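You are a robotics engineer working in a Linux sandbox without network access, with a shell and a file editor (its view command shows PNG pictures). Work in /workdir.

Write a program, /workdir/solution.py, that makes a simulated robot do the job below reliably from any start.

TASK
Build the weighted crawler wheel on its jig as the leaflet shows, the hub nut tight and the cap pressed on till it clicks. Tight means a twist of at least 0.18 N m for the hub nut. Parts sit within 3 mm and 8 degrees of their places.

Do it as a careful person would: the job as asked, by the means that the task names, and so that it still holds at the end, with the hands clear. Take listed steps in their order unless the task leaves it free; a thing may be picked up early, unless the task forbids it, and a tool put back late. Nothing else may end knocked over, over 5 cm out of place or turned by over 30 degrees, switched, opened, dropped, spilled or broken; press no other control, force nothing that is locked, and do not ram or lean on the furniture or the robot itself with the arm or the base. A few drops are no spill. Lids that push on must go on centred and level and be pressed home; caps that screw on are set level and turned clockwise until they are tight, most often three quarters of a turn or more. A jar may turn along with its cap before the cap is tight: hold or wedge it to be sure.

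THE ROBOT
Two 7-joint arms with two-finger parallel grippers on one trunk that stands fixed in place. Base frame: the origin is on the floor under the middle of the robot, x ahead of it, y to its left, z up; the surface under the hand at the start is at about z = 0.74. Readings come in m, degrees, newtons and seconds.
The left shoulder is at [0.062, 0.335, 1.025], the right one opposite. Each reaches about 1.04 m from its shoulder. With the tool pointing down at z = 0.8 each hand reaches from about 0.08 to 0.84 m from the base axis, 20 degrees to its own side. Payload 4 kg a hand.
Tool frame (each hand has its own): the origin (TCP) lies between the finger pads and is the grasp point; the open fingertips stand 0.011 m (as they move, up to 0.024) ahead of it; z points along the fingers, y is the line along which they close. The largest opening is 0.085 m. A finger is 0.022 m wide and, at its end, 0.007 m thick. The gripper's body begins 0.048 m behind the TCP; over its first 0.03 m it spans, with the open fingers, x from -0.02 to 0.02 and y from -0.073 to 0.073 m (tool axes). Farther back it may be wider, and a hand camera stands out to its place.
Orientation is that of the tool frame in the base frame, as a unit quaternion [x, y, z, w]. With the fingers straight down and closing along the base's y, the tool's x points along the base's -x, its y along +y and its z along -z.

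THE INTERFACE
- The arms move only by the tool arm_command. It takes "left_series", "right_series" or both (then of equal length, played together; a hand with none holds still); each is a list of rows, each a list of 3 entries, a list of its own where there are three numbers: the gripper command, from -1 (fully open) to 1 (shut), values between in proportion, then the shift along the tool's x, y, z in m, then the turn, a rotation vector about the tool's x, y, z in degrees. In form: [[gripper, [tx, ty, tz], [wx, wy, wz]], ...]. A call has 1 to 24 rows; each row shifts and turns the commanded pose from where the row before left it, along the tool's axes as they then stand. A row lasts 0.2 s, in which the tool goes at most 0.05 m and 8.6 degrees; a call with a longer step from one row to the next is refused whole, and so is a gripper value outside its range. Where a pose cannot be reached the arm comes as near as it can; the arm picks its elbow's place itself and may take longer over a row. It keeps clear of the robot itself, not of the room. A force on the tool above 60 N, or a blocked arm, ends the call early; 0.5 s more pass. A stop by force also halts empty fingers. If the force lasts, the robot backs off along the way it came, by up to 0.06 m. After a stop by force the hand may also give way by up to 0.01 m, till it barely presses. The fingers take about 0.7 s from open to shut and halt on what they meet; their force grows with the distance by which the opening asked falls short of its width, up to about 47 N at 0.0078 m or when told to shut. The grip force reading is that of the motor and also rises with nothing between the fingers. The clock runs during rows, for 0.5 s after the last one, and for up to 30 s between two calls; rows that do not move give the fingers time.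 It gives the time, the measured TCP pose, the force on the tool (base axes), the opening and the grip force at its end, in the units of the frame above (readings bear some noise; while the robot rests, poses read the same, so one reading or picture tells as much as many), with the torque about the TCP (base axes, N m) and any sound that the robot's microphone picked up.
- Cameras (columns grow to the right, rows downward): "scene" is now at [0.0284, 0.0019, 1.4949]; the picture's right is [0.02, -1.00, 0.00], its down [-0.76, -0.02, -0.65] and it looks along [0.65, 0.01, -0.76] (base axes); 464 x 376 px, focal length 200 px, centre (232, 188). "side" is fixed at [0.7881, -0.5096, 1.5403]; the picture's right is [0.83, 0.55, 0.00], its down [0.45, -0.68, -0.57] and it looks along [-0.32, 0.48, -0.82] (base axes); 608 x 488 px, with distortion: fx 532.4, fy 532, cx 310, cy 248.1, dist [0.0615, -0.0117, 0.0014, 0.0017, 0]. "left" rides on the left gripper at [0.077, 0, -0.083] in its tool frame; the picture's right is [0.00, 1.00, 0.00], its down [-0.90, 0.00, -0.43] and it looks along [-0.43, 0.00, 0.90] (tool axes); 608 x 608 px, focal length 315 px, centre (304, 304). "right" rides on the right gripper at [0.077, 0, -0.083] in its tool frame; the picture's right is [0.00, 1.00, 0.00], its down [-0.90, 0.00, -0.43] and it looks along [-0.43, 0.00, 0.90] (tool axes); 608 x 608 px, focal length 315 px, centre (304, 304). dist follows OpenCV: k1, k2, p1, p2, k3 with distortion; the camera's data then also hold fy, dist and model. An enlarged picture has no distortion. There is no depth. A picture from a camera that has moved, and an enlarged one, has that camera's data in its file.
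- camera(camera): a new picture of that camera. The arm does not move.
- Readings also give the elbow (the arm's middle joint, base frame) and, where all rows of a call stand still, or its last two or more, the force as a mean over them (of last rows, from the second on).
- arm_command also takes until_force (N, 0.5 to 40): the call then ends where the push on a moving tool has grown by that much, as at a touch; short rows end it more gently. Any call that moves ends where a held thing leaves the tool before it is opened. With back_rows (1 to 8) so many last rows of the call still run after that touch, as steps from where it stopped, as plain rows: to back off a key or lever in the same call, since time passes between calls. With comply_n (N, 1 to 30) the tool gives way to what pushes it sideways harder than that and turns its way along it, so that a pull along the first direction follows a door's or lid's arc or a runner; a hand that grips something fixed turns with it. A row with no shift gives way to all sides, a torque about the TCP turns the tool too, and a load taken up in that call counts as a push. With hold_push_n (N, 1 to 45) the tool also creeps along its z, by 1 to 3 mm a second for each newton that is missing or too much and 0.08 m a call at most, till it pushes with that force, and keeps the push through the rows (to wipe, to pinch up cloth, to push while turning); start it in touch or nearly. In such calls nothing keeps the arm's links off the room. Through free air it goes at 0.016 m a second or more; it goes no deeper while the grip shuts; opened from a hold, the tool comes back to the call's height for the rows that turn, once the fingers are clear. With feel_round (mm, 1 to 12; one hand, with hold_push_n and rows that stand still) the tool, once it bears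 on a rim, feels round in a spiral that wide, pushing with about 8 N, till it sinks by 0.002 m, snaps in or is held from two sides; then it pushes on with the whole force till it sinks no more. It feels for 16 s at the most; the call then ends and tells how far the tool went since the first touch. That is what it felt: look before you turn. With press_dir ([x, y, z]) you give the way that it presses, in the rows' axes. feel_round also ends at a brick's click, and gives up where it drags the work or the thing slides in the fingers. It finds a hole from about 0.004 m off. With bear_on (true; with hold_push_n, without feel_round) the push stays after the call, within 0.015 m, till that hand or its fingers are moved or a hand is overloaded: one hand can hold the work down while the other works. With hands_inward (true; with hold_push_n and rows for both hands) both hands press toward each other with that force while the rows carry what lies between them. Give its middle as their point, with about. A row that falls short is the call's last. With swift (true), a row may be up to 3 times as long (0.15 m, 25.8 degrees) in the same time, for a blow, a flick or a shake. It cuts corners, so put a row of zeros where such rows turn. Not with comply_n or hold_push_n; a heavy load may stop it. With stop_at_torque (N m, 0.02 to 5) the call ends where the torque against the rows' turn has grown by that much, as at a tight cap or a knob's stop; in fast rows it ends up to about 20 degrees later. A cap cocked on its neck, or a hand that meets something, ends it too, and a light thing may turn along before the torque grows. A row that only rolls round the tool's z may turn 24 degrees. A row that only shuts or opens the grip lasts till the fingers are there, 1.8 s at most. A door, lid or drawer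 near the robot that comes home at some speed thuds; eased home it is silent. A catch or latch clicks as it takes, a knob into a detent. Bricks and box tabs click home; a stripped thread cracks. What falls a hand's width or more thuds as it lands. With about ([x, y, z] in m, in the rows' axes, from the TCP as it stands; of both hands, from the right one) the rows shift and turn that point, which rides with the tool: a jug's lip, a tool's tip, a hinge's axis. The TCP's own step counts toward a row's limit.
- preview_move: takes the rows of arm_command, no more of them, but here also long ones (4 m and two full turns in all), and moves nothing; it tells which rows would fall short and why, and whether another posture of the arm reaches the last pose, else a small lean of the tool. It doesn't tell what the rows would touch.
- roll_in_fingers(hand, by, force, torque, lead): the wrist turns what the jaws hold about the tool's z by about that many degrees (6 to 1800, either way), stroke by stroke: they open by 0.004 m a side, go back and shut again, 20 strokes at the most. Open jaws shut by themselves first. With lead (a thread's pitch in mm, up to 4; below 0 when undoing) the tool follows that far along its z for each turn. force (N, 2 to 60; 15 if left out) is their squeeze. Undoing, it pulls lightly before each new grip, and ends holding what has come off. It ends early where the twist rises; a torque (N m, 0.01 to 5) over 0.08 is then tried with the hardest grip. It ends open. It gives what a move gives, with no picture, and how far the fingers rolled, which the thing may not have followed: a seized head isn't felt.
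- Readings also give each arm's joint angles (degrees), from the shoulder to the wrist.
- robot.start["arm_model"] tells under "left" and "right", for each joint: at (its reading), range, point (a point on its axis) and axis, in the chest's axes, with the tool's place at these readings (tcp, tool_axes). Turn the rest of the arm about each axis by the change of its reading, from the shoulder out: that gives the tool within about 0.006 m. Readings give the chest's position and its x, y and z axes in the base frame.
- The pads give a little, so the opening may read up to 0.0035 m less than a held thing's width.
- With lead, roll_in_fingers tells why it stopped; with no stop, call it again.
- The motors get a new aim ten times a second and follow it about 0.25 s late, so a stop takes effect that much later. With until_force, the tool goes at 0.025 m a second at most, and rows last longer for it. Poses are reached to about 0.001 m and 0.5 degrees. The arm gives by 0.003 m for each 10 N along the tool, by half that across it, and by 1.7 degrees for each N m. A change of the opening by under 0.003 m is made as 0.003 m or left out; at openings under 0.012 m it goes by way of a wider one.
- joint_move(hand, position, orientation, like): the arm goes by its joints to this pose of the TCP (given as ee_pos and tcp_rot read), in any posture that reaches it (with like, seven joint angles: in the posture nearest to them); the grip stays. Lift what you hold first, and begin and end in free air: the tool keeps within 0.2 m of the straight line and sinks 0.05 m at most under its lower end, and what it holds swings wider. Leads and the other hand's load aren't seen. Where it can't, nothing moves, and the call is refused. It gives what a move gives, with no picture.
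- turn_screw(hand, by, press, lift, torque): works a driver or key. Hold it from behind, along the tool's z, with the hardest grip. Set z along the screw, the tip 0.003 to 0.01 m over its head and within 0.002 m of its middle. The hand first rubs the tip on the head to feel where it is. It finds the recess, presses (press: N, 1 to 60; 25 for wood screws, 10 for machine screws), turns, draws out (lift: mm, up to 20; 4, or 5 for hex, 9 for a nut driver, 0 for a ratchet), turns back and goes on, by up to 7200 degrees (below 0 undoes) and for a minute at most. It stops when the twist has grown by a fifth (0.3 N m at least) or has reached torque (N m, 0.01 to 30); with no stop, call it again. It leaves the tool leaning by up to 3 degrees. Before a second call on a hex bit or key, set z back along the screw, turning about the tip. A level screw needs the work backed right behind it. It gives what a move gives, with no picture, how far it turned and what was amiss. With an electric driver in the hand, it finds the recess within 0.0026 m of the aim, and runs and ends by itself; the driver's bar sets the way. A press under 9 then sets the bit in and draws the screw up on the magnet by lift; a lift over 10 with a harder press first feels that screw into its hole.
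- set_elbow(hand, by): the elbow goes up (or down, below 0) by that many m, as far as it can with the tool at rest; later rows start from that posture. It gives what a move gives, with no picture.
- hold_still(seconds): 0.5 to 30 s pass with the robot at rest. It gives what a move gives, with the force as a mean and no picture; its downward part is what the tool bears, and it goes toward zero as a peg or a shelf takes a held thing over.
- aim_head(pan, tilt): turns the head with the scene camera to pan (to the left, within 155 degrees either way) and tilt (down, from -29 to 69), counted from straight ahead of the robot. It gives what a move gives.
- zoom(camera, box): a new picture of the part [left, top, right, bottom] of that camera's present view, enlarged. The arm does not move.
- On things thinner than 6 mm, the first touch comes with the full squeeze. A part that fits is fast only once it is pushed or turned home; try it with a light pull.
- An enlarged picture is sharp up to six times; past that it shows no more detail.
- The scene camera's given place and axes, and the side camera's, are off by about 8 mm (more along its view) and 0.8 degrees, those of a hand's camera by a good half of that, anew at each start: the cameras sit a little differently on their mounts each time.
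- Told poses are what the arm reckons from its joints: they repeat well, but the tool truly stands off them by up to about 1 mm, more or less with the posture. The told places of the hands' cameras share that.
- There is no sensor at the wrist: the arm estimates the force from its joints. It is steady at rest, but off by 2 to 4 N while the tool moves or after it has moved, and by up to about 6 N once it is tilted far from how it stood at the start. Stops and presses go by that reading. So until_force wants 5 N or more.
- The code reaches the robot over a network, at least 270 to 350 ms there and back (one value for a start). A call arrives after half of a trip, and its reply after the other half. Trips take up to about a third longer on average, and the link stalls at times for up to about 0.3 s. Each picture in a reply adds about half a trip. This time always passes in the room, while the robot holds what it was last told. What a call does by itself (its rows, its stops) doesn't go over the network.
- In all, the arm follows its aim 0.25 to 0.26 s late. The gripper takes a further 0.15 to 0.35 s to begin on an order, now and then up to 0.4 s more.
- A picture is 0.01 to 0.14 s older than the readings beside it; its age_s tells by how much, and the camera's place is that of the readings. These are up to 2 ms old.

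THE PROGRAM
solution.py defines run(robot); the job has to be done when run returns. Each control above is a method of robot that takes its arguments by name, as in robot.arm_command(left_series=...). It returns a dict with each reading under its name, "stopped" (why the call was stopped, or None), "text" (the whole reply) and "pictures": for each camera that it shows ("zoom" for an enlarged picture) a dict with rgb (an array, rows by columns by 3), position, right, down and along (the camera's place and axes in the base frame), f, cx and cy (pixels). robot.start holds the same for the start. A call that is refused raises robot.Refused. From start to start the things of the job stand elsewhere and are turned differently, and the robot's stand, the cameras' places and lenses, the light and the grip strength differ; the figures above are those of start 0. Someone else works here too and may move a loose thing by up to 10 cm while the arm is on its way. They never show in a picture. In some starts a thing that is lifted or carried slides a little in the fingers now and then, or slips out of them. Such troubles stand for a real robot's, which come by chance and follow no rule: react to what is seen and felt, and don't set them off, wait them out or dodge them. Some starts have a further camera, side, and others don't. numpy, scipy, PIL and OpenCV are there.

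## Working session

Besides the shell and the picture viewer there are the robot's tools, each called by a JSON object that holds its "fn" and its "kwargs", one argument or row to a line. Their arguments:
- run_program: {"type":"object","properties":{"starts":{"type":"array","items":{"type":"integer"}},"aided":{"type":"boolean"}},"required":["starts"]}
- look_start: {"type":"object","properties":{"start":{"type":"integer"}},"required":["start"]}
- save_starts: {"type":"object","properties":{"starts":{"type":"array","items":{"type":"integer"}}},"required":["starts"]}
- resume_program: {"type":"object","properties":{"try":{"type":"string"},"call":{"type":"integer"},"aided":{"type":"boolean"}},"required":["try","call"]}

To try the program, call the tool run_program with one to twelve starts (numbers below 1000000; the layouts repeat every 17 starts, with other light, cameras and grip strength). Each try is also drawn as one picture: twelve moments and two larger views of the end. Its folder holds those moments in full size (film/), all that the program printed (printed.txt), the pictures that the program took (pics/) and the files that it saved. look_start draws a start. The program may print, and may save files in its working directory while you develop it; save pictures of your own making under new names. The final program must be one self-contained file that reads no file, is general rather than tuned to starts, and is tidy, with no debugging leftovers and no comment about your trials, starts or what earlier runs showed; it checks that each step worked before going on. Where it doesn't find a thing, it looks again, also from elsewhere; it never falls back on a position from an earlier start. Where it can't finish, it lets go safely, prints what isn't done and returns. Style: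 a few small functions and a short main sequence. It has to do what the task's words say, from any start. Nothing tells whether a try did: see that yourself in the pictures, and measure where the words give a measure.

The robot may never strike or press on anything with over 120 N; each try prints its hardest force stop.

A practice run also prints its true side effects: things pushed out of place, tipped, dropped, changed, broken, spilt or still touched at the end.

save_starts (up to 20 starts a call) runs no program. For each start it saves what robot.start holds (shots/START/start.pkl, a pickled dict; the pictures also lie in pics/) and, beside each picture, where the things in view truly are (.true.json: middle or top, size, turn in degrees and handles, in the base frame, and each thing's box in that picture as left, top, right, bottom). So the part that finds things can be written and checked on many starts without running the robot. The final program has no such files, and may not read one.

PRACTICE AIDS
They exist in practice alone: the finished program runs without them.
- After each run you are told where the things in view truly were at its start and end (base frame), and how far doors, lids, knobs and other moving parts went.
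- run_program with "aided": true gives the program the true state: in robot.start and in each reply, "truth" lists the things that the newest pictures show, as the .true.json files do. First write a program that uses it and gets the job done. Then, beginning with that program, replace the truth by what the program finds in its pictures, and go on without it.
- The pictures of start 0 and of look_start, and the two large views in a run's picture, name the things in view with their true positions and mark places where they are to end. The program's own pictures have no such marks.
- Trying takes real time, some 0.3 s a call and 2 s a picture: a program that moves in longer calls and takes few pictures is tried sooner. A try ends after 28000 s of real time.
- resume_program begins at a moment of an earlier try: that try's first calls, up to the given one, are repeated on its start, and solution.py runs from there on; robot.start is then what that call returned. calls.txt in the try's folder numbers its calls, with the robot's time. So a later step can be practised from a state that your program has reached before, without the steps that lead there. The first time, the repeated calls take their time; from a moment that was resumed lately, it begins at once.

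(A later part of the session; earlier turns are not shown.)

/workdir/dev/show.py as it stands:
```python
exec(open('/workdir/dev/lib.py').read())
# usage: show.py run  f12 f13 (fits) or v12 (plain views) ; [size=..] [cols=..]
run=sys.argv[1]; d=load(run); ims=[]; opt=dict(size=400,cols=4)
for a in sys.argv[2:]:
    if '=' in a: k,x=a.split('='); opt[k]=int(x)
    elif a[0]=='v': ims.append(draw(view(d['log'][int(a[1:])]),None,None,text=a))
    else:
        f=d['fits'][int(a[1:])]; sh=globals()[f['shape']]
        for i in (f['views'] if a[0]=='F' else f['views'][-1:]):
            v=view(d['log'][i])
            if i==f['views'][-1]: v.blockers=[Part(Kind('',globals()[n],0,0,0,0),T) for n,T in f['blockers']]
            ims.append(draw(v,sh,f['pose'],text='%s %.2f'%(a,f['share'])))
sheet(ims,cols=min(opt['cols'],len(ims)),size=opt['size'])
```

{"fn": "run_program", "kwargs": {
  "starts": [28,29,30,31,32,33,34,35,36,37,38,40],
  "aided": true
}}

```text
start 28: the program ran to its end; ended at 821 s after 395 calls; force stops 0; side effects: none; picture: runs/010_start28/film.png
truly, at the start (base frame, m): inner rim middle [0.546, 0.085, 0.779], turned 2.0 degrees; brass weight middle [0.634, 0.028, 0.757], turned -35.0 degrees; brass weight middle [0.692, -0.027, 0.757], turned 148.0 degrees; brass weight middle [0.492, -0.19, 0.751], turned 135.0 degrees; brass weight middle [0.512, -0.104, 0.757], turned -67.0 degrees; green lock ring middle [0.54, 0.181, 0.753], turned -113.0 degrees; crawler tyre middle [0.701, 0.115, 0.768], turned -92.0 degrees; outer rim middle [0.67, -0.165, 0.757], turned -90.0 degrees; hub washer middle [0.616, -0.272, 0.749], turned 84.0 degrees; hub nut middle [0.586, -0.22, 0.751], turned 13.0 degrees; hub cap middle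 [0.697, -0.273, 0.752], turned 0.0 degrees; wheel jig middle [0.615, -0.045, 0.755], turned -90.0 degrees; wheel kit board middle [0.615, -0.045, 0.745], turned -90.0 degrees; transponder middle [0.665, 0.26, 0.748], turned -102.0 degrees; caddy middle [0.532, 0.317, 0.757], turned -90.0 degrees; folded club t-shirt middle [0.551, -0.428, 0.771], turned -89.0 degrees
truly, at the end (base frame, m): inner rim middle [0.606, -0.041, 0.789], turned 0.0 degrees; brass weight middle [0.625, 0.032, 0.757], turned -35.0 degrees; brass weight middle [0.683, -0.023, 0.757], turned 148.0 degrees; brass weight middle [0.488, -0.19, 0.751], turned 135.0 degrees; brass weight middle [0.513, -0.105, 0.757], turned -73.0 degrees; green lock ring middle [0.532, 0.185, 0.753], turned -113.0 degrees; crawler tyre middle [0.692, 0.119, 0.768], turned -92.0 degrees; outer rim middle [0.661, -0.161, 0.757], turned -90.0 degrees; hub washer middle [0.607, -0.268, 0.749], turned 84.0 degrees; hub nut middle [0.577, -0.216, 0.751], turned 13.0 degrees; hub cap middle [0.688, -0.269, 0.752], turned 0.0 degrees; caddy middle [0.532, 0.317, 0.757], turned -90.0 degrees; folded club t-shirt middle [0.551, -0.428, 0.771], turned -89.0 degrees; folded club t-shirt middle [0.549, -0.436, 0.75], turned -91.0 degrees
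Trying again: the brass weight does not go into its seat
Trying again: the brass weight does not go into its seat
Trying again: the brass weight does not go into its seat
Trying again: the brass weight does not go into its seat
Trying again: the brass weight does not go into its seat
Trying again: the brass weight does not go into its seat
Trying again: the brass weight does not go into its seat
Trying again: the brass weight does not go into its seat
Stopped: it did not work in several tries. Not done: fit the brass weight, fit the brass weight, fit the brass weight, fit the brass weight, fit the lock ring, fit the tyre, fit the outer rim, fit the hub washer, fit the hub nut, tighten the hub nut, fit the hub cap, press the cap home.

start 29: the program ran to its end; ended at 707 s after 350 calls; force stops 0; side effects: none; picture: runs/010_start29/film.png
truly, at the start (base frame, m): inner rim middle [0.428, 0.112, 0.777], turned 61.0 degrees; brass weight middle [0.675, 0.135, 0.757], turned -81.0 degrees; brass weight middle [0.694, 0.034, 0.751], turned 43.0 degrees; brass weight middle [0.647, 0.125, 0.757], turned 88.0 degrees; brass weight middle [0.552, -0.014, 0.757], turned 180.0 degrees; green lock ring middle [0.431, 0.327, 0.75], turned 12.0 degrees; crawler tyre middle [0.568, 0.289, 0.768], turned 36.0 degrees; outer rim middle [0.637, -0.043, 0.757], turned 3.0 degrees; hub washer middle [0.613, 0.178, 0.749], turned -143.0 degrees; hub nut middle [0.663, 0.076, 0.751], turned -100.0 degrees; hub cap middle [0.539, 0.038, 0.752], turned 113.0 degrees; folded club t-shirt middle [0.501, -0.278, 0.771], turned -89.0 degrees; folded club t-shirt middle [0.499, -0.286, 0.75], turned -91.0 degrees; wheel jig middle [0.565, 0.105, 0.755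], turned -90.0 degrees; caddy middle [0.482, 0.467, 0.757], turned -90.0 degrees; transponder middle [0.615, 0.41, 0.748], turned -102.0 degrees
truly, at the end (base frame, m): inner rim middle [0.578, 0.105, 0.789], turned -180.0 degrees; brass weight middle [0.522, 0.104, 0.756], turned -94.0 degrees; brass weight middle [0.522, 0.132, 0.756], turned -20.0 degrees; brass weight middle [0.598, 0.105, 0.771], turned 84.0 degrees; brass weight middle [0.496, 0.118, 0.752], turned -96.0 degrees; green lock ring middle [0.435, 0.327, 0.747], turned 11.0 degrees; crawler tyre middle [0.58, 0.289, 0.768], turned 36.0 degrees; outer rim middle [0.649, -0.043, 0.757], turned 4.0 degrees; hub washer middle [0.625, 0.178, 0.749], turned -143.0 degrees; hub nut middle [0.675, 0.076, 0.751], turned -100.0 degrees; hub cap middle [0.551, 0.038, 0.752], turned 113.0 degrees; folded club t-shirt middle [0.501, -0.278, 0.771], turned -89.0 degrees; folded club t-shirt middle [0.499, -0.286, 0.75], turned -91.0 degrees; caddy middle [0.482, 0.467, 0.757], turned -90.0 degrees; transponder middle [0.615, 0.41, 0.748], turned -102.0 degrees; wheel jig middle [0.578, 0.105, 0.755], turned -90.0 degrees
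Trying again: the brass weight does not go into its seat
Trying again: the brass weight does not go into its seat
Trying again: the brass weight does not go into its seat
Trying again: the brass weight does not go into its seat
Trying again: the brass weight does not sit in its seat
Trying again: the brass weight does not sit in its seat
Trying again: the brass weight does not sit in its seat
Trying again: the brass weight is not where it was
Stopped: it did not work in several tries. Not done: fit the brass weight, fit the brass weight, fit the brass weight, fit the lock ring, fit the tyre, fit the outer rim, fit the hub washer, fit the hub nut, tighten the hub nut, fit the hub cap, press the cap home.

start 30: the program ran to its end; ended at 660 s after 324 calls; force stops 0; side effects: none; picture: runs/010_start30/film.png
truly, at the start (base frame, m): inner rim middle [0.493, 0.225, 0.778], turned 86.0 degrees; brass weight middle [0.506, 0.001, 0.757], turned 172.0 degrees; brass weight middle [0.506, 0.08, 0.757], turned 121.0 degrees; brass weight middle [0.516, 0.155, 0.757], turned -179.0 degrees; brass weight middle [0.691, 0.164, 0.757], turned 60.0 degrees; green lock ring middle [0.488, 0.383, 0.751], turned -49.0 degrees; crawler tyre middle [0.665, 0.31, 0.768], turned -90.0 degrees; outer rim middle [0.723, -0.03, 0.757], turned 2.0 degrees; hub washer middle [0.573, 0.025, 0.749], turned 92.0 degrees; hub nut middle [0.749, 0.132, 0.745], turned -151.0 degrees; hub cap middle [0.696, 0.215, 0.752], turned -17.0 degrees; folded club t-shirt middle [0.551, -0.228, 0.771], turned -89.0 degrees; caddy middle [0.532, 0.517, 0.757], turned -90.0 degrees; folded club t-shirt middle [0.549, -0.236, 0.75], turned -91.0 degrees; wheel jig middle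 [0.615, 0.155, 0.755], turned -90.0 degrees; wheel kit board middle [0.615, 0.155, 0.745], turned -90.0 degrees
truly, at the end (base frame, m): inner rim middle [0.603, 0.155, 0.789], turned -90.0 degrees; brass weight middle [0.667, 0.161, 0.757], turned 27.0 degrees; brass weight middle [0.675, 0.191, 0.752], turned 49.0 degrees; brass weight middle [0.504, 0.154, 0.757], turned -179.0 degrees; brass weight middle [0.686, 0.163, 0.752], turned -74.0 degrees; green lock ring middle [0.478, 0.383, 0.751], turned -50.0 degrees; crawler tyre middle [0.655, 0.309, 0.768], turned -90.0 degrees; outer rim middle [0.713, -0.031, 0.757], turned 2.0 degrees; hub washer middle [0.563, 0.024, 0.749], turned 92.0 degrees; hub nut middle [0.749, 0.132, 0.745], turned -151.0 degrees; hub cap middle [0.686, 0.214, 0.752], turned -17.0 degrees; folded club t-shirt middle [0.551, -0.228, 0.771], turned -89.0 degrees; folded club t-shirt middle [0.549, -0.236, 0.75], turned -91.0 degrees; caddy middle [0.532, 0.517, 0.757], turned -90.0 degrees; wheel jig middle [0.604, 0.154, 0.755], turned -90.0 degrees; wheel kit board middle [0.604, 0.154, 0.745], turned -90.0 degrees
truly, parts that move: bit case lid turns from 0 (shut) to 180 (open) degrees: 180 at the start, 180 to 180 on the way, 180 at the end
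Trying again: the brass weight does not go into its seat
Trying again: the brass weight does not go into its seat
Trying again: the brass weight does not sit in its seat
Trying again: the brass weight does not go into its seat
Trying again: the brass weight does not sit in its seat
Trying again: the brass weight does not sit in its seat
Trying again: the brass weight does not sit in its seat
Trying again: the brass weight is not where it was
Stopped: it did not work in several tries. Not done: fit the brass weight, fit the brass weight, fit the brass weight, fit the brass weight, fit the lock ring, fit the tyre, fit the outer rim, fit the hub washer, fit the hub nut, tighten the hub nut, fit the hub cap, press the cap home.

start 31: the program ran to its end; ended at 679 s after 345 calls; force stops 0; side effects: none; picture: runs/010_start31/film.png
truly, at the start (base frame, m): inner rim middle [0.483, 0.257, 0.777], turned 45.0 degrees; brass weight middle [0.525, 0.123, 0.757], turned -78.0 degrees; brass weight middle [0.694, -0.082, 0.757], turned 34.0 degrees; brass weight middle [0.707, -0.031, 0.757], turned -174.0 degrees; brass weight middle [0.659, 0.235, 0.757], turned -165.0 degrees; green lock ring middle [0.555, 0.382, 0.753], turned 22.0 degrees; crawler tyre middle [0.665, 0.31, 0.768], turned -90.0 degrees; outer rim middle [0.703, 0.049, 0.757], turned -10.0 degrees; hub washer middle [0.498, 0.168, 0.747], turned 90.0 degrees; hub nut middle [0.493, 0.0, 0.747], turned 174.0 degrees; hub cap middle [0.693, 0.164, 0.752], turned -57.0 degrees; folded club t-shirt middle [0.551, -0.228, 0.771], turned -89.0 degrees; folded club t-shirt middle [0.549, -0.236, 0.75], turned -91.0 degrees; wheel jig middle [0.615, 0.155, 0.755], turned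 -90.0 degrees; wheel kit board middle [0.615, 0.155, 0.745], turned -90.0 degrees; caddy middle [0.532, 0.517, 0.757], turned -90.0 degrees
truly, at the end (base frame, m): inner rim middle [0.626, 0.146, 0.789], turned -180.0 degrees; brass weight middle [0.646, 0.146, 0.771], turned -75.0 degrees; brass weight middle [0.651, -0.052, 0.757], turned 34.0 degrees; brass weight middle [0.709, -0.049, 0.757], turned -168.0 degrees; brass weight middle [0.547, 0.187, 0.752], turned -116.0 degrees; green lock ring middle [0.564, 0.374, 0.753], turned 22.0 degrees; crawler tyre middle [0.675, 0.302, 0.768], turned -90.0 degrees; outer rim middle [0.714, 0.041, 0.757], turned -9.0 degrees; hub washer middle [0.498, 0.168, 0.747], turned 90.0 degrees; hub nut middle [0.493, 0.0, 0.745], turned 175.0 degrees; hub cap middle [0.703, 0.156, 0.752], turned -57.0 degrees; folded club t-shirt middle [0.551, -0.228, 0.771], turned -89.0 degrees; folded club t-shirt middle [0.549, -0.236, 0.75], turned -91.0 degrees; caddy middle [0.532, 0.517, 0.757], turned -90.0 degrees; bit case lid middle [0.479, -0.61, 0.764], turned to 180.0 degrees (shut 0.0, open 180.0)
truly, parts that move: bit case lid turns from 0 (shut) to 180 (open) degrees: 180 at the start, 180 to 180 on the way, 180 at the end
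Trying again: the brass weight does not go into its seat
Trying again: the brass weight does not sit in its seat
Trying again: the right hand fell short
Trying again: the right hand fell short
Trying again: the right hand fell short
Trying again: the right hand fell short
Trying again: the brass weight is not where it was
Trying again: the right hand fell short
Stopped: it did not work in several tries. Not done: fit the brass weight, fit the brass weight, fit the brass weight, fit the lock ring, fit the tyre, fit the outer rim, fit the hub washer, fit the hub nut, tighten the hub nut, fit the hub cap, press the cap home.

start 32: the program ran to its end; ended at 683 s after 355 calls; force stops 0; side effects: none; picture: runs/010_start32/film.png
truly, at the start (base frame, m): inner rim middle [0.517, 0.064, 0.779], turned -8.0 degrees; brass weight middle [0.556, -0.211, 0.757], turned 88.0 degrees; brass weight middle [0.657, -0.153, 0.757], turned -25.0 degrees; brass weight middle [0.565, -0.275, 0.757], turned -46.0 degrees; brass weight middle [0.713, -0.187, 0.757], turned 66.0 degrees; green lock ring middle [0.491, 0.163, 0.751], turned -107.0 degrees; crawler tyre middle [0.687, 0.112, 0.768], turned 119.0 degrees; outer rim middle [0.712, -0.066, 0.757], turned 95.0 degrees; hub washer middle [0.606, -0.271, 0.749], turned -86.0 degrees; hub nut middle [0.535, -0.044, 0.751], turned 166.0 degrees; hub cap middle [0.623, -0.119, 0.752], turned -97.0 degrees; folded club t-shirt middle [0.551, -0.428, 0.771], turned -89.0 degrees; caddy middle [0.532, 0.317, 0.757], turned -90.0 degrees; folded club t-shirt middle [0.549, -0.436, 0.75], turned -91.0 degrees; transponder middle [0.665, 0.26, 0.748], turned -102.0 degrees; stopwatch middle [0.671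, 0.337, 0.748], turned -82.0 degrees
truly, at the end (base frame, m): inner rim middle [0.612, -0.041, 0.789], turned -91.0 degrees; brass weight middle [0.631, -0.041, 0.771], turned 91.0 degrees; brass weight middle [0.651, -0.151, 0.757], turned -25.0 degrees; brass weight middle [0.589, -0.203, 0.757], turned -53.0 degrees; brass weight middle [0.71, -0.184, 0.757], turned 66.0 degrees; green lock ring middle [0.489, 0.166, 0.751], turned -107.0 degrees; crawler tyre middle [0.685, 0.115, 0.768], turned 119.0 degrees; outer rim middle [0.709, -0.063, 0.757], turned 95.0 degrees; hub washer middle [0.603, -0.268, 0.749], turned -86.0 degrees; hub nut middle [0.532, -0.041, 0.751], turned 166.0 degrees; hub cap middle [0.62, -0.116, 0.752], turned -97.0 degrees; caddy middle [0.532, 0.317, 0.757], turned -90.0 degrees; folded club t-shirt middle [0.551, -0.428, 0.771], turned -89.0 degrees; folded club t-shirt middle [0.549, -0.436, 0.75], turned -91.0 degrees
Trying again: the brass weight does not go into its seat
Trying again: the brass weight does not go into its seat
Trying again: the brass weight does not go into its seat
Trying again: the fingers missed the brass weight
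Trying again: the brass weight does not sit in its seat
Trying again: the right hand fell short
Trying again: the right hand fell short
Trying again: the right hand fell short
Stopped: it did not work in several tries. Not done: fit the brass weight, fit the brass weight, fit the brass weight, fit the brass weight, fit the lock ring, fit the tyre, fit the outer rim, fit the hub washer, fit the hub nut, tighten the hub nut, fit the hub cap, press the cap home.

start 33: the program ran to its end; ended at 978 s after 502 calls; force stops 0; side effects: none; picture: runs/010_start33/film.png
truly, at the start (base frame, m): inner rim middle [0.526, 0.228, 0.779], turned -76.0 degrees; brass weight middle [0.523, -0.12, 0.757], turned 126.0 degrees; brass weight middle [0.749, 0.148, 0.751], turned 32.0 degrees; brass weight middle [0.698, 0.072, 0.757], turned 60.0 degrees; brass weight middle [0.527, 0.09, 0.757], turned 158.0 degrees; green lock ring middle [0.555, 0.315, 0.753], turned -90.0 degrees; crawler tyre middle [0.679, 0.299, 0.768], turned -87.0 degrees; outer rim middle [0.679, -0.069, 0.757], turned -148.0 degrees; hub washer middle [0.717, 0.015, 0.749], turned 41.0 degrees; hub nut middle [0.536, 0.132, 0.751], turned 139.0 degrees; hub cap middle [0.592, -0.05, 0.752], turned -52.0 degrees; wheel jig middle [0.615, 0.105, 0.755], turned -90.0 degrees; folded club t-shirt middle [0.551, -0.278, 0.771], turned -89.0 degrees; caddy middle [0.532, 0.467, 0.757], turned -90.0 degrees; wheel kit board middle [0.615, 0.105, 0.745], turned -90.0 degrees; folded club t-shirt middle [0.549, -0.286, 0.75], turned -91.0 degrees
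truly, at the end (base frame, m): inner rim middle [0.617, 0.101, 0.789], turned -90.0 degrees; brass weight middle [0.636, 0.101, 0.771], turned 135.0 degrees; brass weight middle [0.671, 0.193, 0.752], turned -155.0 degrees; brass weight middle [0.598, 0.101, 0.771], turned 65.0 degrees; brass weight middle [0.556, 0.099, 0.757], turned 164.0 degrees; green lock ring middle [0.556, 0.312, 0.753], turned -90.0 degrees; crawler tyre middle [0.68, 0.296, 0.768], turned -87.0 degrees; outer rim middle [0.68, -0.072, 0.757], turned -148.0 degrees; hub washer middle [0.718, 0.012, 0.749], turned 41.0 degrees; hub nut middle [0.537, 0.129, 0.751], turned 139.0 degrees; hub cap middle [0.593, -0.053, 0.752], turned -52.0 degrees; folded club t-shirt middle [0.551, -0.278, 0.771], turned -89.0 degrees; folded club t-shirt middle [0.549, -0.286, 0.75], turned -91.0 degrees; caddy middle [0.532, 0.467, 0.757], turned -90.0 degrees
Trying again: the brass weight does not go into its seat
Trying again: the brass weight does not go into its seat
Trying again: the fingers missed the brass weight
Trying again: the brass weight does not go into its seat
Trying again: the brass weight does not sit in its seat
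Trying again: stopped in row 6 (left hand): the held thing left the tool; the commanded pose is now the measured one
Trying again: the brass weight does not sit in its seat
Trying again: the left hand fell short
Trying again: the left hand fell short
Trying again: the left hand fell short
Trying again: the left hand fell short
Trying again: the left hand fell short
Stopped: it did not work in several tries. Not done: fit the brass weight, fit the brass weight, fit the brass weight, fit the lock ring, fit the tyre, fit the outer rim, fit the hub washer, fit the hub nut, tighten the hub nut, fit the hub cap, press the cap home.

start 34: the program ran to its end; ended at 816 s after 390 calls; force stops 0; side effects: none; picture: runs/010_start34/film.png
truly, at the start (base frame, m): inner rim middle [0.485, -0.041, 0.778], turned 40.0 degrees; brass weight middle [0.57, -0.19, 0.757], turned 12.0 degrees; brass weight middle [0.743, 0.02, 0.746], turned 90.0 degrees; brass weight middle [0.656, -0.291, 0.757], turned 112.0 degrees; brass weight middle [0.699, -0.253, 0.757], turned -102.0 degrees; green lock ring middle [0.521, 0.146, 0.753], turned -52.0 degrees; crawler tyre middle [0.665, 0.11, 0.768], turned -90.0 degrees; outer rim middle [0.51, -0.151, 0.757], turned -180.0 degrees; hub washer middle [0.507, -0.284, 0.749], turned -23.0 degrees; hub nut middle [0.657, -0.171, 0.751], turned 147.0 degrees; hub cap middle [0.581, -0.122, 0.752], turned -97.0 degrees; caddy middle [0.532, 0.317, 0.757], turned -90.0 degrees; folded club t-shirt middle [0.551, -0.428, 0.771], turned -89.0 degrees; transponder middle [0.665, 0.26, 0.748], turned -102.0 degrees; folded club t-shirt middle [0.549, -0.436, 0.75], turned -91.0 degrees; stopwatch middle [0.671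, 0.337, 0.748], turned -82.0 degrees
truly, at the end (base frame, m): inner rim middle [0.606, -0.043, 0.789], turned -179.0 degrees; brass weight middle [0.563, -0.189, 0.757], turned 12.0 degrees; brass weight middle [0.743, 0.02, 0.746], turned 90.0 degrees; brass weight middle [0.672, -0.048, 0.757], turned 99.0 degrees; brass weight middle [0.693, -0.218, 0.757], turned -95.0 degrees; green lock ring middle [0.51, 0.147, 0.753], turned -51.0 degrees; crawler tyre middle [0.655, 0.112, 0.768], turned -89.0 degrees; outer rim middle [0.503, -0.15, 0.757], turned -179.0 degrees; hub washer middle [0.501, -0.283, 0.749], turned -22.0 degrees; hub nut middle [0.65, -0.169, 0.751], turned 148.0 degrees; hub cap middle [0.573, -0.121, 0.752], turned -96.0 degrees; caddy middle [0.532, 0.317, 0.757], turned -90.0 degrees; folded club t-shirt middle [0.551, -0.428, 0.771], turned -89.0 degrees; folded club t-shirt middle [0.549, -0.436, 0.75], turned -91.0 degrees
Trying again: the inner rim does not go into its seat
Trying again: stopped in row 6 (right hand): the held thing left the tool; the commanded pose is now the measured one
Trying again: the brass weight does not go into its seat
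Trying again: the brass weight does not go into its seat
Trying again: the brass weight does not go into its seat
Trying again: the brass weight does not go into its seat
Trying again: stopped in row 5 (right hand): the held thing left the tool; the commanded pose is now the measured one
Trying again: the brass weight does not sit in its seat
Trying again: the brass weight does not go into its seat
Trying again: the brass weight does not go into its seat
Stopped: it did not work in several tries. Not done: fit the brass weight, fit the brass weight, fit the brass weight, fit the brass weight, fit the lock ring, fit the tyre, fit the outer rim, fit the hub washer, fit the hub nut, tighten the hub nut, fit the hub cap, press the cap home.

start 35: the program ran to its end; ended at 757 s after 357 calls; force stops 0; side effects: none; picture: runs/010_start35/film.png
truly, at the start (base frame, m): inner rim middle [0.454, 0.156, 0.779], turned 77.0 degrees; brass weight middle [0.441, 0.023, 0.751], turned -23.0 degrees; brass weight middle [0.605, -0.141, 0.757], turned 68.0 degrees; brass weight middle [0.696, 0.137, 0.751], turned -118.0 degrees; brass weight middle [0.667, -0.125, 0.757], turned 66.0 degrees; green lock ring middle [0.477, 0.334, 0.753], turned -114.0 degrees; crawler tyre middle [0.615, 0.26, 0.768], turned -90.0 degrees; outer rim middle [0.461, -0.095, 0.757], turned 99.0 degrees; hub washer middle [0.683, -0.009, 0.747], turned 118.0 degrees; hub nut middle [0.643, 0.097, 0.751], turned -24.0 degrees; hub cap middle [0.648, -0.093, 0.752], turned -161.0 degrees; folded club t-shirt middle [0.501, -0.278, 0.771], turned -89.0 degrees; folded club t-shirt middle [0.499, -0.286, 0.75], turned -91.0 degrees; wheel jig middle [0.565, 0.105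, 0.755], turned -90.0 degrees; wheel kit board middle [0.565, 0.105, 0.745], turned -90.0 degrees; orange club t-shirt middle [0.782, -0.271, 0.779], its own corners (two of the hem, then the upper outer ends) [[0.777, -0.352, 0.746], [0.759, -0.276, 0.745], [0.88, -0.255, 0.745], [0.709, -0.332, 0.747]], the middle of its top edge [0.835, -0.18, 0.745], 17% lying open
truly, at the end (base frame, m): inner rim middle [0.57, 0.106, 0.789], turned 1.0 degrees; brass weight middle [0.589, 0.106, 0.771], turned -18.0 degrees; brass weight middle [0.57, 0.087, 0.771], turned 61.0 degrees; brass weight middle [0.551, 0.106, 0.771], turned -134.0 degrees; brass weight middle [0.569, 0.125, 0.771], turned 64.0 degrees; green lock ring middle [0.48, 0.334, 0.753], turned -114.0 degrees; crawler tyre middle [0.619, 0.26, 0.768], turned -90.0 degrees; outer rim middle [0.465, -0.095, 0.757], turned 99.0 degrees; hub washer middle [0.688, -0.008, 0.747], turned 120.0 degrees; hub nut middle [0.647, 0.097, 0.751], turned -24.0 degrees; hub cap middle [0.652, -0.093, 0.752], turned -161.0 degrees; folded club t-shirt middle [0.501, -0.278, 0.771], turned -89.0 degrees; folded club t-shirt middle [0.499, -0.286, 0.75], turned -91.0 degrees; caddy middle [0.482, 0.467, 0.757], turned -90.0 degrees; wheel jig middle [0.569, 0.105, 0.755], turned -90.0 degrees; wheel kit board middle [0.569, 0.105, 0.745], turned -90.0 degrees
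Trying again: the brass weight does not go into its seat
Trying again: the brass weight does not go into its seat
Trying again: the brass weight does not sit in its seat
Stopped: no loose brass weight was found. Not done: fit the brass weight, fit the lock ring, fit the tyre, fit the outer rim, fit the hub washer, fit the hub nut, tighten the hub nut, fit the hub cap, press the cap home.

start 36: the program ran to its end; ended at 641 s after 334 calls; force stops 1, the hardest at 60 N; side effects: none; picture: runs/010_start36/film.png
truly, at the start (base frame, m): inner rim middle [0.567, 0.141, 0.779], turned -92.0 degrees; brass weight middle [0.798, 0.17, 0.751], turned 46.0 degrees; brass weight middle [0.593, -0.142, 0.757], turned 155.0 degrees; brass weight middle [0.561, 0.027, 0.757], turned 4.0 degrees; brass weight middle [0.532, 0.08, 0.751], turned 73.0 degrees; green lock ring middle [0.606, 0.246, 0.753], turned 146.0 degrees; crawler tyre middle [0.715, 0.26, 0.768], turned -90.0 degrees; outer rim middle [0.72, -0.015, 0.757], turned -90.0 degrees; hub washer middle [0.6, -0.035, 0.749], turned -132.0 degrees; hub nut middle [0.763, 0.116, 0.751], turned 14.0 degrees; hub cap middle [0.732, -0.12, 0.752], turned -154.0 degrees; folded club t-shirt middle [0.601, -0.278, 0.771], turned -89.0 degrees; folded club t-shirt middle [0.599, -0.286, 0.75], turned -91.0 degrees; caddy middle [0.582, 0.467, 0.757], turned -90.0 degrees; wheel jig middle [0.665, 0.105, 0.755], turned -90.0 degrees; wheel kit board middle [0.665, 0.105, 0.745], turned -90.0 degrees
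truly, at the end (base frame, m): inner rim middle [0.665, 0.105, 0.789], turned -91.0 degrees; brass weight middle [0.798, 0.17, 0.751], turned 46.0 degrees; brass weight middle [0.594, -0.14, 0.757], turned 155.0 degrees; brass weight middle [0.646, 0.105, 0.771], turned 5.0 degrees; brass weight middle [0.532, 0.08, 0.751], turned 73.0 degrees; green lock ring middle [0.606, 0.246, 0.753], turned 146.0 degrees; crawler tyre middle [0.715, 0.26, 0.768], turned -90.0 degrees; outer rim middle [0.72, -0.015, 0.757], turned -90.0 degrees; hub washer middle [0.6, -0.035, 0.749], turned -132.0 degrees; hub nut middle [0.763, 0.116, 0.751], turned 14.0 degrees; hub cap middle [0.732, -0.12, 0.752], turned -154.0 degrees; folded club t-shirt middle [0.601, -0.278, 0.771], turned -89.0 degrees; folded club t-shirt middle [0.599, -0.286, 0.75], turned -91.0 degrees; caddy middle [0.582, 0.467, 0.757], turned -90.0 degrees
Trying again: stopped in row 5 (left hand): the force on the tool passed its limit at 60 N (the readings are from after the stop); the commanded pose is now the measured one
Trying again: the right hand fell short
Trying again: the right hand fell short
Trying again: the right hand fell short
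Trying again: the right hand fell short
Trying again: the right hand fell short
Trying again: the right hand fell short
Trying again: the right hand fell short
Trying again: the right hand fell short
Stopped: it did not work in several tries. Not done: fit the brass weight, fit the brass weight, fit the brass weight, fit the lock ring, fit the tyre, fit the outer rim, fit the hub washer, fit the hub nut, tighten the hub nut, fit the hub cap, press the cap home.

start 37: the program ran to its end; ended at 686 s after 336 calls; force stops 0; side effects: none; picture: runs/010_start37/film.png
truly, at the start (base frame, m): inner rim middle [0.563, 0.22, 0.779], turned -90.0 degrees; brass weight middle [0.612, -0.107, 0.757], turned -7.0 degrees; brass weight middle [0.49, 0.076, 0.751], turned -56.0 degrees; brass weight middle [0.693, 0.111, 0.757], turned 120.0 degrees; brass weight middle [0.57, -0.121, 0.757], turned 149.0 degrees; green lock ring middle [0.491, 0.332, 0.751], turned 12.0 degrees; crawler tyre middle [0.665, 0.26, 0.768], turned -90.0 degrees; outer rim middle [0.636, -0.014, 0.757], turned 116.0 degrees; hub washer middle [0.731, -0.074, 0.748], turned 76.0 degrees; hub nut middle [0.521, -0.034, 0.751], turned -159.0 degrees; hub cap middle [0.718, 0.053, 0.752], turned -23.0 degrees; folded club t-shirt middle [0.551, -0.278, 0.771], turned -89.0 degrees; caddy middle [0.532, 0.467, 0.757], turned -90.0 degrees; folded club t-shirt middle [0.549, -0.286, 0.75], turned -91.0 degrees; transponder middle [0.665, 0.41, 0.748], turned -102.0 degrees; stopwatch middle [0.671, 0.487, 0.748], turned -82.0 degrees
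truly, at the end (base frame, m): inner rim middle [0.625, 0.105, 0.789], turned -90.0 degrees; brass weight middle [0.618, -0.106, 0.757], turned -15.0 degrees; brass weight middle [0.49, 0.076, 0.751], turned -56.0 degrees; brass weight middle [0.702, 0.111, 0.757], turned 120.0 degrees; brass weight middle [0.581, -0.122, 0.757], turned 150.0 degrees; green lock ring middle [0.495, 0.332, 0.751], turned 11.0 degrees; crawler tyre middle [0.672, 0.26, 0.768], turned -89.0 degrees; outer rim middle [0.646, -0.014, 0.757], turned 116.0 degrees; hub washer middle [0.744, -0.073, 0.747], turned 76.0 degrees; hub nut middle [0.531, -0.035, 0.751], turned -159.0 degrees; hub cap middle [0.727, 0.054, 0.752], turned -22.0 degrees; folded club t-shirt middle [0.551, -0.278, 0.771], turned -89.0 degrees; folded club t-shirt middle [0.549, -0.286, 0.75], turned -91.0 degrees; caddy middle [0.532, 0.467, 0.757], turned -90.0 degrees
Trying again: the brass weight does not go into its seat
Trying again: the brass weight does not go into its seat
Trying again: the brass weight does not go into its seat
Trying again: the brass weight does not go into its seat
Trying again: the brass weight does not go into its seat
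Trying again: the brass weight does not go into its seat
Trying again: the brass weight does not go into its seat
Trying again: the brass weight does not go into its seat
Stopped: it did not work in several tries. Not done: fit the brass weight, fit the brass weight, fit the brass weight, fit the brass weight, fit the lock ring, fit the tyre, fit the outer rim, fit the hub washer, fit the hub nut, tighten the hub nut, fit the hub cap, press the cap home.

start 38: the program ran to its end; ended at 806 s after 365 calls; force stops 0; side effects: none; picture: runs/010_start38/film.png
truly, at the start (base frame, m): inner rim middle [0.517, -0.013, 0.779], turned 80.0 degrees; brass weight middle [0.485, -0.131, 0.751], turned -164.0 degrees; brass weight middle [0.603, -0.114, 0.757], turned 143.0 degrees; brass weight middle [0.712, -0.118, 0.757], turned -69.0 degrees; brass weight middle [0.695, 0.045, 0.757], turned -163.0 degrees; green lock ring middle [0.531, 0.332, 0.753], turned -73.0 degrees; crawler tyre middle [0.665, 0.26, 0.768], turned -90.0 degrees; outer rim middle [0.711, -0.017, 0.757], turned 89.0 degrees; hub washer middle [0.496, 0.058, 0.747], turned -31.0 degrees; hub nut middle [0.734, 0.091, 0.749], turned 136.0 degrees; hub cap middle [0.532, 0.111, 0.752], turned 95.0 degrees; folded club t-shirt middle [0.551, -0.278, 0.771], turned -89.0 degrees; folded club t-shirt middle [0.549, -0.286, 0.75], turned -91.0 degrees; wheel jig middle [0.615, 0.105, 0.755], turned -90.0 degrees; caddy middle [0.532, 0.467, 0.757], turned -90.0 degrees; wheel kit board middle [0.615, 0.105, 0.745], turned -90.0 degrees
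truly, at the end (base frame, m): inner rim middle [0.633, 0.105, 0.789], turned 1.0 degrees; brass weight middle [0.59, 0.103, 0.767], turned -165.0 degrees; brass weight middle [0.621, -0.114, 0.757], turned 144.0 degrees; brass weight middle [0.731, -0.117, 0.757], turned -68.0 degrees; brass weight middle [0.712, 0.046, 0.757], turned -163.0 degrees; green lock ring middle [0.545, 0.332, 0.753], turned -72.0 degrees; crawler tyre middle [0.68, 0.261, 0.768], turned -89.0 degrees; outer rim middle [0.728, -0.016, 0.757], turned 90.0 degrees; hub washer middle [0.496, 0.058, 0.746], turned -29.0 degrees; hub nut middle [0.749, 0.093, 0.749], turned 122.0 degrees; hub cap middle [0.548, 0.111, 0.752], turned 96.0 degrees; folded club t-shirt middle [0.551, -0.278, 0.771], turned -89.0 degrees; folded club t-shirt middle [0.549, -0.286, 0.75], turned -91.0 degrees; caddy middle [0.532, 0.467, 0.757], turned -90.0 degrees
Trying again: the brass weight does not go into its seat
Trying again: the brass weight does not go into its seat
Trying again: the brass weight does not go into its seat
Trying again: the brass weight does not go into its seat
Trying again: the brass weight does not go into its seat
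Trying again: the brass weight does not go into its seat
Trying again: the brass weight does not go into its seat
Trying again: the brass weight does not sit in its seat
Stopped: it did not work in several tries. Not done: fit the brass weight, fit the brass weight, fit the brass weight, fit the brass weight, fit the lock ring, fit the tyre, fit the outer rim, fit the hub washer, fit the hub nut, tighten the hub nut, fit the hub cap, press the cap home.

start 40: the program ran to its end; ended at 951 s after 422 calls; force stops 0; side effects: none; picture: runs/010_start40/film.png
truly, at the start (base frame, m): inner rim middle [0.522, 0.168, 0.779], turned 110.0 degrees; brass weight middle [0.643, -0.044, 0.757], turned -109.0 degrees; brass weight middle [0.749, 0.13, 0.751], turned 81.0 degrees; brass weight middle [0.607, -0.139, 0.757], turned -33.0 degrees; brass weight middle [0.661, -0.1, 0.757], turned 83.0 degrees; green lock ring middle [0.483, 0.283, 0.751], turned -151.0 degrees; crawler tyre middle [0.655, 0.229, 0.768], turned -146.0 degrees; outer rim middle [0.723, 0.053, 0.757], turned -88.0 degrees; hub washer middle [0.68, -0.025, 0.749], turned 128.0 degrees; hub nut middle [0.493, 0.079, 0.747], turned 115.0 degrees; hub cap middle [0.742, -0.077, 0.747], turned -93.0 degrees; folded club t-shirt middle [0.551, -0.328, 0.771], turned -89.0 degrees; folded club t-shirt middle [0.549, -0.336, 0.75], turned -91.0 degrees; wheel jig middle [0.615, 0.055, 0.755], turned -90.0 degrees; wheel kit board middle [0.615, 0.055, 0.745], turned -90.0 degrees; caddy middle [0.532, 0.417, 0.757], turned -90.0 degrees
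truly, at the end (base frame, m): inner rim middle [0.614, 0.054, 0.789], turned 86.0 degrees; brass weight middle [0.595, 0.055, 0.771], turned -109.0 degrees; brass weight middle [0.741, 0.127, 0.746], turned 120.0 degrees; brass weight middle [0.615, 0.073, 0.771], turned -49.0 degrees; brass weight middle [0.633, 0.053, 0.771], turned 78.0 degrees; green lock ring middle [0.481, 0.282, 0.751], turned -152.0 degrees; crawler tyre middle [0.654, 0.228, 0.768], turned -146.0 degrees; outer rim middle [0.722, 0.052, 0.757], turned -88.0 degrees; hub washer middle [0.679, -0.026, 0.749], turned 128.0 degrees; hub nut middle [0.491, 0.078, 0.747], turned 115.0 degrees; hub cap middle [0.742, -0.077, 0.747], turned -93.0 degrees; folded club t-shirt middle [0.551, -0.328, 0.771], turned -89.0 degrees; folded club t-shirt middle [0.549, -0.336, 0.75], turned -91.0 degrees; caddy middle [0.532, 0.417, 0.757], turned -90.0 degrees
Trying again: the brass weight does not go into its seat
Trying again: the fingers missed the brass weight
Trying again: the brass weight does not go into its seat
Trying again: the brass weight does not go into its seat
Trying again: the brass weight does not go into its seat
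Trying again: the brass weight is not where it was
Trying again: what looked like the brass weight is not
Trying again: what looked like the brass weight is not
Trying again: what looked like the brass weight is not
Trying again: what looked like the brass weight is not
Trying again: what looked like the brass weight is not
Trying again: what looked like the brass weight is not
Stopped: it did not work in several tries. Not done: fit the brass weight, fit the lock ring, fit the tyre, fit the outer rim, fit the hub washer, fit the hub nut, tighten the hub nut, fit the hub cap, press the cap home.
```

```bash
cd /workdir && sed -n 1,52p runs/010_start28/trace.txt | cut -c1-230
```

```text
     [l t=19] grip 85.0   F [ 1.9 -2.  -1.2] p [638.8 -30.4 893.1] w 85.3
   fit#0 inspect INNER v[27, 28] share 0.65 at [545.53  85.09 779.06] tilt 0.4 d [ 0.17  0.37 -0.24] r [-0.11  0.38  1.4 ]
PICK inner rim left t=185 cost 0.0 lean 0/0/0 held [ 0.   -0.   43.47] stretch 552/676 roll 223/49 goal [0. 0. 0.]
     [l t=190] grip 27.0   F [ 1.6 -3.4 -0.1] p [548.6  84.2 864.5] w 26.9
   fit#1 pick INNER v[28, 29] share 0.66 at [545.38  84.85 779.36] tilt 0.2 d [-0.15 -0.24  0.31] r [-0.01 -0.26  0.14]
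     [l t=200] {'until_force': 12}   F [ 0.4 -0.9  1.7] p [545.1  85.1 788.7] w 26.9
     [l t=202] grip 6.0   F [ 0.  -0.7  2.2] p [545.1  85.1 788.8] w 16.8
   fit#2 check_load INNER v[30] share 0.61 at [568.14 -57.06 834.03] tilt 0.2 d [-0.15  0.06 -0.05] r [-0.03  0.16  0.18]
   LOAD  [-0.15  0.06 -0.05] [-0.03  0.16  0.18] true-est [ 0.85  0.16 -0.97]
   fit#3 check_jig PEG v[31] share 0.96 at [614.24 -44.95 763.8 ] tilt 0.0 d [-0.15  0.17 -0.  ] r [ 0.   -0.    0.01]
   fit#4 check_load INNER v[32] share 0.66 at [613.55 -44.55 813.19] tilt 0.2 d [-0.1   0.01 -0.02] r [0.18 0.31 0.05]
   LOAD  [-0.1   0.01 -0.02] [0.18 0.31 0.05] true-est [ 1.54 -0.15 -0.82]
     [l t=212] {'until_force': 8}   F [ 1.3 -0.5  2.5] p [614.5 -45.4 798.9] w 16.8
   GAP -0.3 
     [l t=214] grip 22.8   F [ 0.9 -0.7  0.1] p [614.6 -45.6 797.9] w 22.5
   fit#5 examine INNER v[33, 34] share 0.71 at [615.03 -45.61 789.6 ] tilt 0.2 d [-0.44 -0.11  0.3 ] r [-0.07  0.14  0.5 ]
   fit#6 inspect WEIGHT v[36, 37] share 0.87 at [ 511.08 -104.61  756.67] tilt 0.2 d [0.01 0.1  0.47] r [-0.08  0.13 -0.03]
PICK brass weight right t=246 cost 1.4 lean 0/0/0 held [ 0.  -0.  37.5] stretch 511/646 roll 183/153 goal [19. -0.  4.]
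     [r t=249] grip 24.0   F [ 1.5 -2.7  0.3] p [519.6 -91.5 859.8] w 24.4
   fit#7 pick WEIGHT v[37, 38] share 0.88 at [ 511.3  -104.55  756.66] tilt 0.2 d [ 0.22  0.06 -0.01] r [ 0.12  0.09 -0.  ]
     [r t=257] {'until_force': 12}   F [ 0.8 -0.8  0.5] p [ 510.7 -104.4  783.2] w 24.4
     [r t=259] grip 3.0   F [ 0.9 -1.4  0.8] p [ 510.8 -104.5  783.4] w 12.0
   fit#8 check_load WEIGHT v[39] share 0.79 at [633.36 -45.2  814.96] tilt 0.3 d [ 0.76 -0.03  0.2 ] r [ 0.1  -0.03 -0.  ]
   LOAD  [ 0.76 -0.03  0.2 ] [ 0.1  -0.03 -0.  ] true-est [ 0.65  0.14 -0.04]
   fit#9 check_jig INNER v[40] share 0.77 at [614.41 -45.95 788.69] tilt 0.0 d [-0.24  0.11  0.  ] r [ 0.   -0.    0.01]
   fit#10 check_load WEIGHT v[41] share 0.82 at [634.29 -46.04 794.37] tilt 0.2 d [ 0.03  0.   -0.02] r [0.02 0.09 0.  ]
   LOAD  [ 0.03  0.   -0.02] [0.02 0.09 0.  ] true-est [0.64 0.32 0.37]
     [r t=274] {'until_force': 8} stopped in row 5 (right hand): the force on the tool changed by as much as was asked; the commanded pose now lies on the row's line, as far along as the tool got  F [ 0.5 -0.2  1.9] p [632.9 -45.6
   GAP 10.5 JAM
     [r t=288] {'hold_push_n': 8, 'feel_round': 4, 'press_dir': [-0.003867543629851758, -0.0010198796542004933, 0.9999920009438882]}   F [-1.9 -5.8 11.9] p [626.9 -37.6 807.2] w 12.0
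   fit#11 check_load WEIGHT v[42] share 0.80 at [627.49 -37.29 780.81] tilt 0.6 d [-0.15  0.05 -0.09] r [-0.65 -0.11 -0.  ]
   LOAD  [-0.15  0.05 -0.09] [-0.65 -0.11 -0.  ] true-est [ 0.59  0.01 -0.19]
     [r t=290] {'until_force': 8} stopped in row 4 (right hand): the force on the tool changed by as much as was asked; the commanded pose now lies on the row's line, as far along as the tool got  F [ 0.  -2.   1.7] p [626.3 -37. 
   GAP 10.4 JAM
!! TROUBLE the brass weight does not go into its seat
   fit#12 check_load WEIGHT v[44] share 0.85 at [ 509.99 -103.74  787.38] tilt 1.6 d [-0.19  0.02 -0.12] r [ 0.27 -0.74  0.01]
   LOAD  [-0.19  0.02 -0.12] [ 0.27 -0.74  0.01] true-est [ 0.74  0.72 -0.64]
     [r t=299] {'until_force': 8}   F [-0.5 -1.8  3.8] p [ 511.6 -104.8  782.9] w 11.5
   GAP -0.2 
     [r t=301] grip 17.5   F [ 0.1 -1.5  1.8] p [ 510.6 -104.6  781. ] w 17.2
   fit#13 inspect WEIGHT v[46, 47] share 0.91 at [ 512.14 -104.82  756.42] tilt 0.2 d [0.07 0.15 0.22] r [-0.07  0.13  0.02]
PICK brass weight right t=318 cost 1.4 lean 0/0/0 held [ 0.  -0.  37.5] stretch 512/646 roll 183/153 goal [19. -0.  4.]
     [r t=321] grip 24.0   F [-0.8 -0.3  0. ] p [518.2 -91.3 859.5] w 24.4
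   fit#14 pick WEIGHT v[47, 48] share 0.90 at [ 512.05 -104.46  756.64] tilt 0.2 d [-0.1   0.36  0.22] r [ 0.08  0.06 -0.  ]
     [r t=329] {'until_force': 12}   F [-0.4  0.   0.2] p [ 512.6 -105.   782.4] w 24.4
     [r t=331] grip 3.0   F [-0.4  0.2  0.7] p [ 512.7 -104.9  782.8] w 11.5
   fit#15 check_load WEIGHT v[49] share 0.84 at [633.67 -46.14 815.36] tilt 0.3 d [-0.15  0.   -0.11] r [ 0.21 -0.08 -0.  ]
   fit#16 check_load WEIGHT v[49] share 0.89 at [633.96 -46.   815.84] tilt 0.5 d [ 0.62  0.03 -0.59] r [ 0.14 -0.25  0.  ]
   LOAD  [-0.15  0.   -0.11] [ 0.21 -0.08 -0.  ] true-est [ 0.36  0.04 -0.64]
   fit#17 check_jig INNER v[50] share 0.79 at [612.51 -45.45 788.69] tilt 0.0 d [0.13 0.14 0.  ] r [0.   0.   0.07]
   fit#18 check_load WEIGHT v[51] share 0.84 at [631.45 -45.69 794.06] tilt 0.1 d [ 0.03  0.   -0.06] r [-0.01 -0.03 -0.  ]
   LOAD  [ 0.03  0.   -0.06] [-0.01 -0.03 -0.  ] true-est [ 0.82 -0.33  0.06]
```

```bash
cd /workdir && python3 dev/show.py 010_start28 f9 f10 f11 f5 size=560 cols=2; grep -h "JAM\|GAP" runs/010_*/trace.txt | tr -d '\n' | tr -s ' ' | cut -c1-2500
```

```text
 GAP -0.3 GAP 10.5 JAM GAP 10.4 JAM GAP -0.2 GAP 11.0 JAM GAP 5.4 JAM GAP -0.1 GAP 10.7 JAM GAP 10.1 JAM GAP -0.4 GAP 11.0 JAM GAP 10.3 JAM GAP 0.0 GAP 10.8 JAM GAP 9.6 JAM GAP -1.1 GAP 10.1 JAM GAP 10.3 JAM GAP -0.1 GAP 10.6 JAM GAP 10.3 JAM GAP 0.1 GAP 10.4 JAM GAP 10.4 JAM GAP -0.2 GAP -0.8 GAP 7.9 JAM GAP 1.0 GAP 10.1 JAM GAP 9.0 JAM GAP -0.5 GAP 14.4 JAM GAP 8.6 JAM GAP -0.9 GAP 11.7 JAM GAP 9.6 JAM GAP 0.5 GAP 13.6 JAM GAP 8.8 JAM GAP -0.4 GAP 9.0 JAM GAP -0.9 GAP 9.6 JAM GAP -1.3 GAP 10.5 JAM GAP -0.6 GAP 0.3 GAP 11.0 JAM GAP 9.8 JAM GAP -1.5 GAP 11.4 JAM GAP 9.9 JAM GAP -0.2 GAP 10.7 JAM GAP -0.3 GAP 10.3 JAM GAP 3.6 JAM GAP 10.2 JAM GAP 10.1 JAM GAP -0.9 GAP 10.4 JAM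 GAP -0.5 GAP 8.3 JAM GAP -1.8 GAP 0.1 GAP 1.0 GAP 13.1 JAM GAP 10.1 JAM GAP -0.1 GAP 10.3 JAM GAP -0.5 GAP 9.2 JAM GAP 0.0 GAP 0.2 GAP 0.1 GAP 9.7 JAM GAP 0.1 GAP 10.7 JAM GAP 9.4 JAM GAP -1.1 GAP 9.7 JAM GAP 9.7 JAM GAP -0.4 GAP 9.9 JAM GAP 10.2 JAM GAP -0.2 GAP 2.3 GAP 8.9 JAM GAP 9.6 JAM GAP 10.2 JAM GAP -0.4 GAP 11.7 JAM GAP 9.7 JAM GAP -0.6 GAP 11.8 JAM GAP 10.3 JAM GAP -0.5 GAP 10.1 JAM GAP 5.8 JAM GAP 0.4 GAP 0.4 GAP 10.4 JAM GAP -2.5 GAP 15.3 JAM GAP -0.7 GAP 9.7 JAM GAP 10.0 JAM GAP 9.4 JAM GAP 9.7 JAM GAP 10.1 JAM GAP 7.5 JAM GAP 7.6 JAM GAP 0.0 GAP -0.4 GAP 11.2 JAM GAP 10.3 JAM GAP -0.4 GAP 12.3 JAM GAP 10.0 JAM GAP 0.2 GAP 10.1 JAM GAP 10.2 JAM GAP -0.2 GAP 10.0 JAM GAP 7.8 JAM GAP -2.0 GAP 6.5 JAM GAP -1.8 GAP 9.6 JAM GAP 9.9 JAM GAP -0.3 GAP 10.0 JAM GAP 5.0 JAM GAP -2.2 GAP -1.1 GAP 7.4 JAM GAP -1.6 GAP 10.3 JAM GAP 3.5 JAM GAP 12.6 JAM GAP 11.2 JAM GAP 1.2 GAP -0.2 GAP 11.5 JAM GAP 6.7 JAM GAP -1.7 GAP 4.4 JAM GAP -0.9 GAP 0.4 GAP -0.7 GAP 0.7 GAP -0.7 GAP -0.3 GAP -0.4 GAP -0.2 GAP -1.1 GAP -0.3 GAP -0.4 GAP -0.2 GAP -0.4 GAP 9.7 JAM GAP 9.4 JAM GAP -0.4 GAP 10.0 JAM GAP 9.4 JAM GAP -0.4 GAP 10.3 JAM GAP 8.9 JAM GAP -1.0 GAP 11.4 JAM GAP 9.9 JAM GAP -0.0 GAP 10.1 JAM GAP 10.2 JAM GAP 0.1 GAP 10.3 JAM GAP 10.3 JAM GAP -0.0 GAP 10.1 JAM GAP 9.6 JAM GAP -0.1 GAP 10.6 JAM GAP 10.6 JAM GAP 0.6 GAP -0.3 GAP 13.6 JAM GAP 9.1 JAM GAP -0.6 GAP 12.9 JAM GAP 9.3 JAM GAP -0.6 GAP 10.5 JAM GAP 8.9 JAM GAP -1.0 GAP 9.7 JAM GAP 9.2 JAM GAP -0.6 GAP 10.2 JAM GAP 9.6 JAM GAP -0.1 GAP 9.3 JAM GAP 9.6 JAM GAP -0.9 GAP 10.0 JAM GAP 10.5 JAM GAP -0.1 GAP 7.7 JAM GAP -1.7 GAP -0.2 GAP 0.8 GAP -1.2 GAP 13.7 JAM GAP 9.7 JAM GAP -0.3 GAP 11.3 JAM GAP 4.6 JAM GAP -0.4 GAP 11.3 JAM GAP 7.9 JAM GAP -1.0 GAP -0.0 GAP 7.4 JAM GAP 2.6 JAM GAP 7.5 JAMTraceback (most recent call last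):
  File "/workdir/dev/show.py", line 11, in <module>
    if i==f['views'][-1]: v.blockers=[Part(Kind('',globals()[n],0,0,0,0),T) for n,T in f['blockers']]
                                           ~~~~^^^^^^^^^^^^^^^^^^^^^^^^^
TypeError: Kind.__init__() missing 1 required positional argument: 'floor'
```

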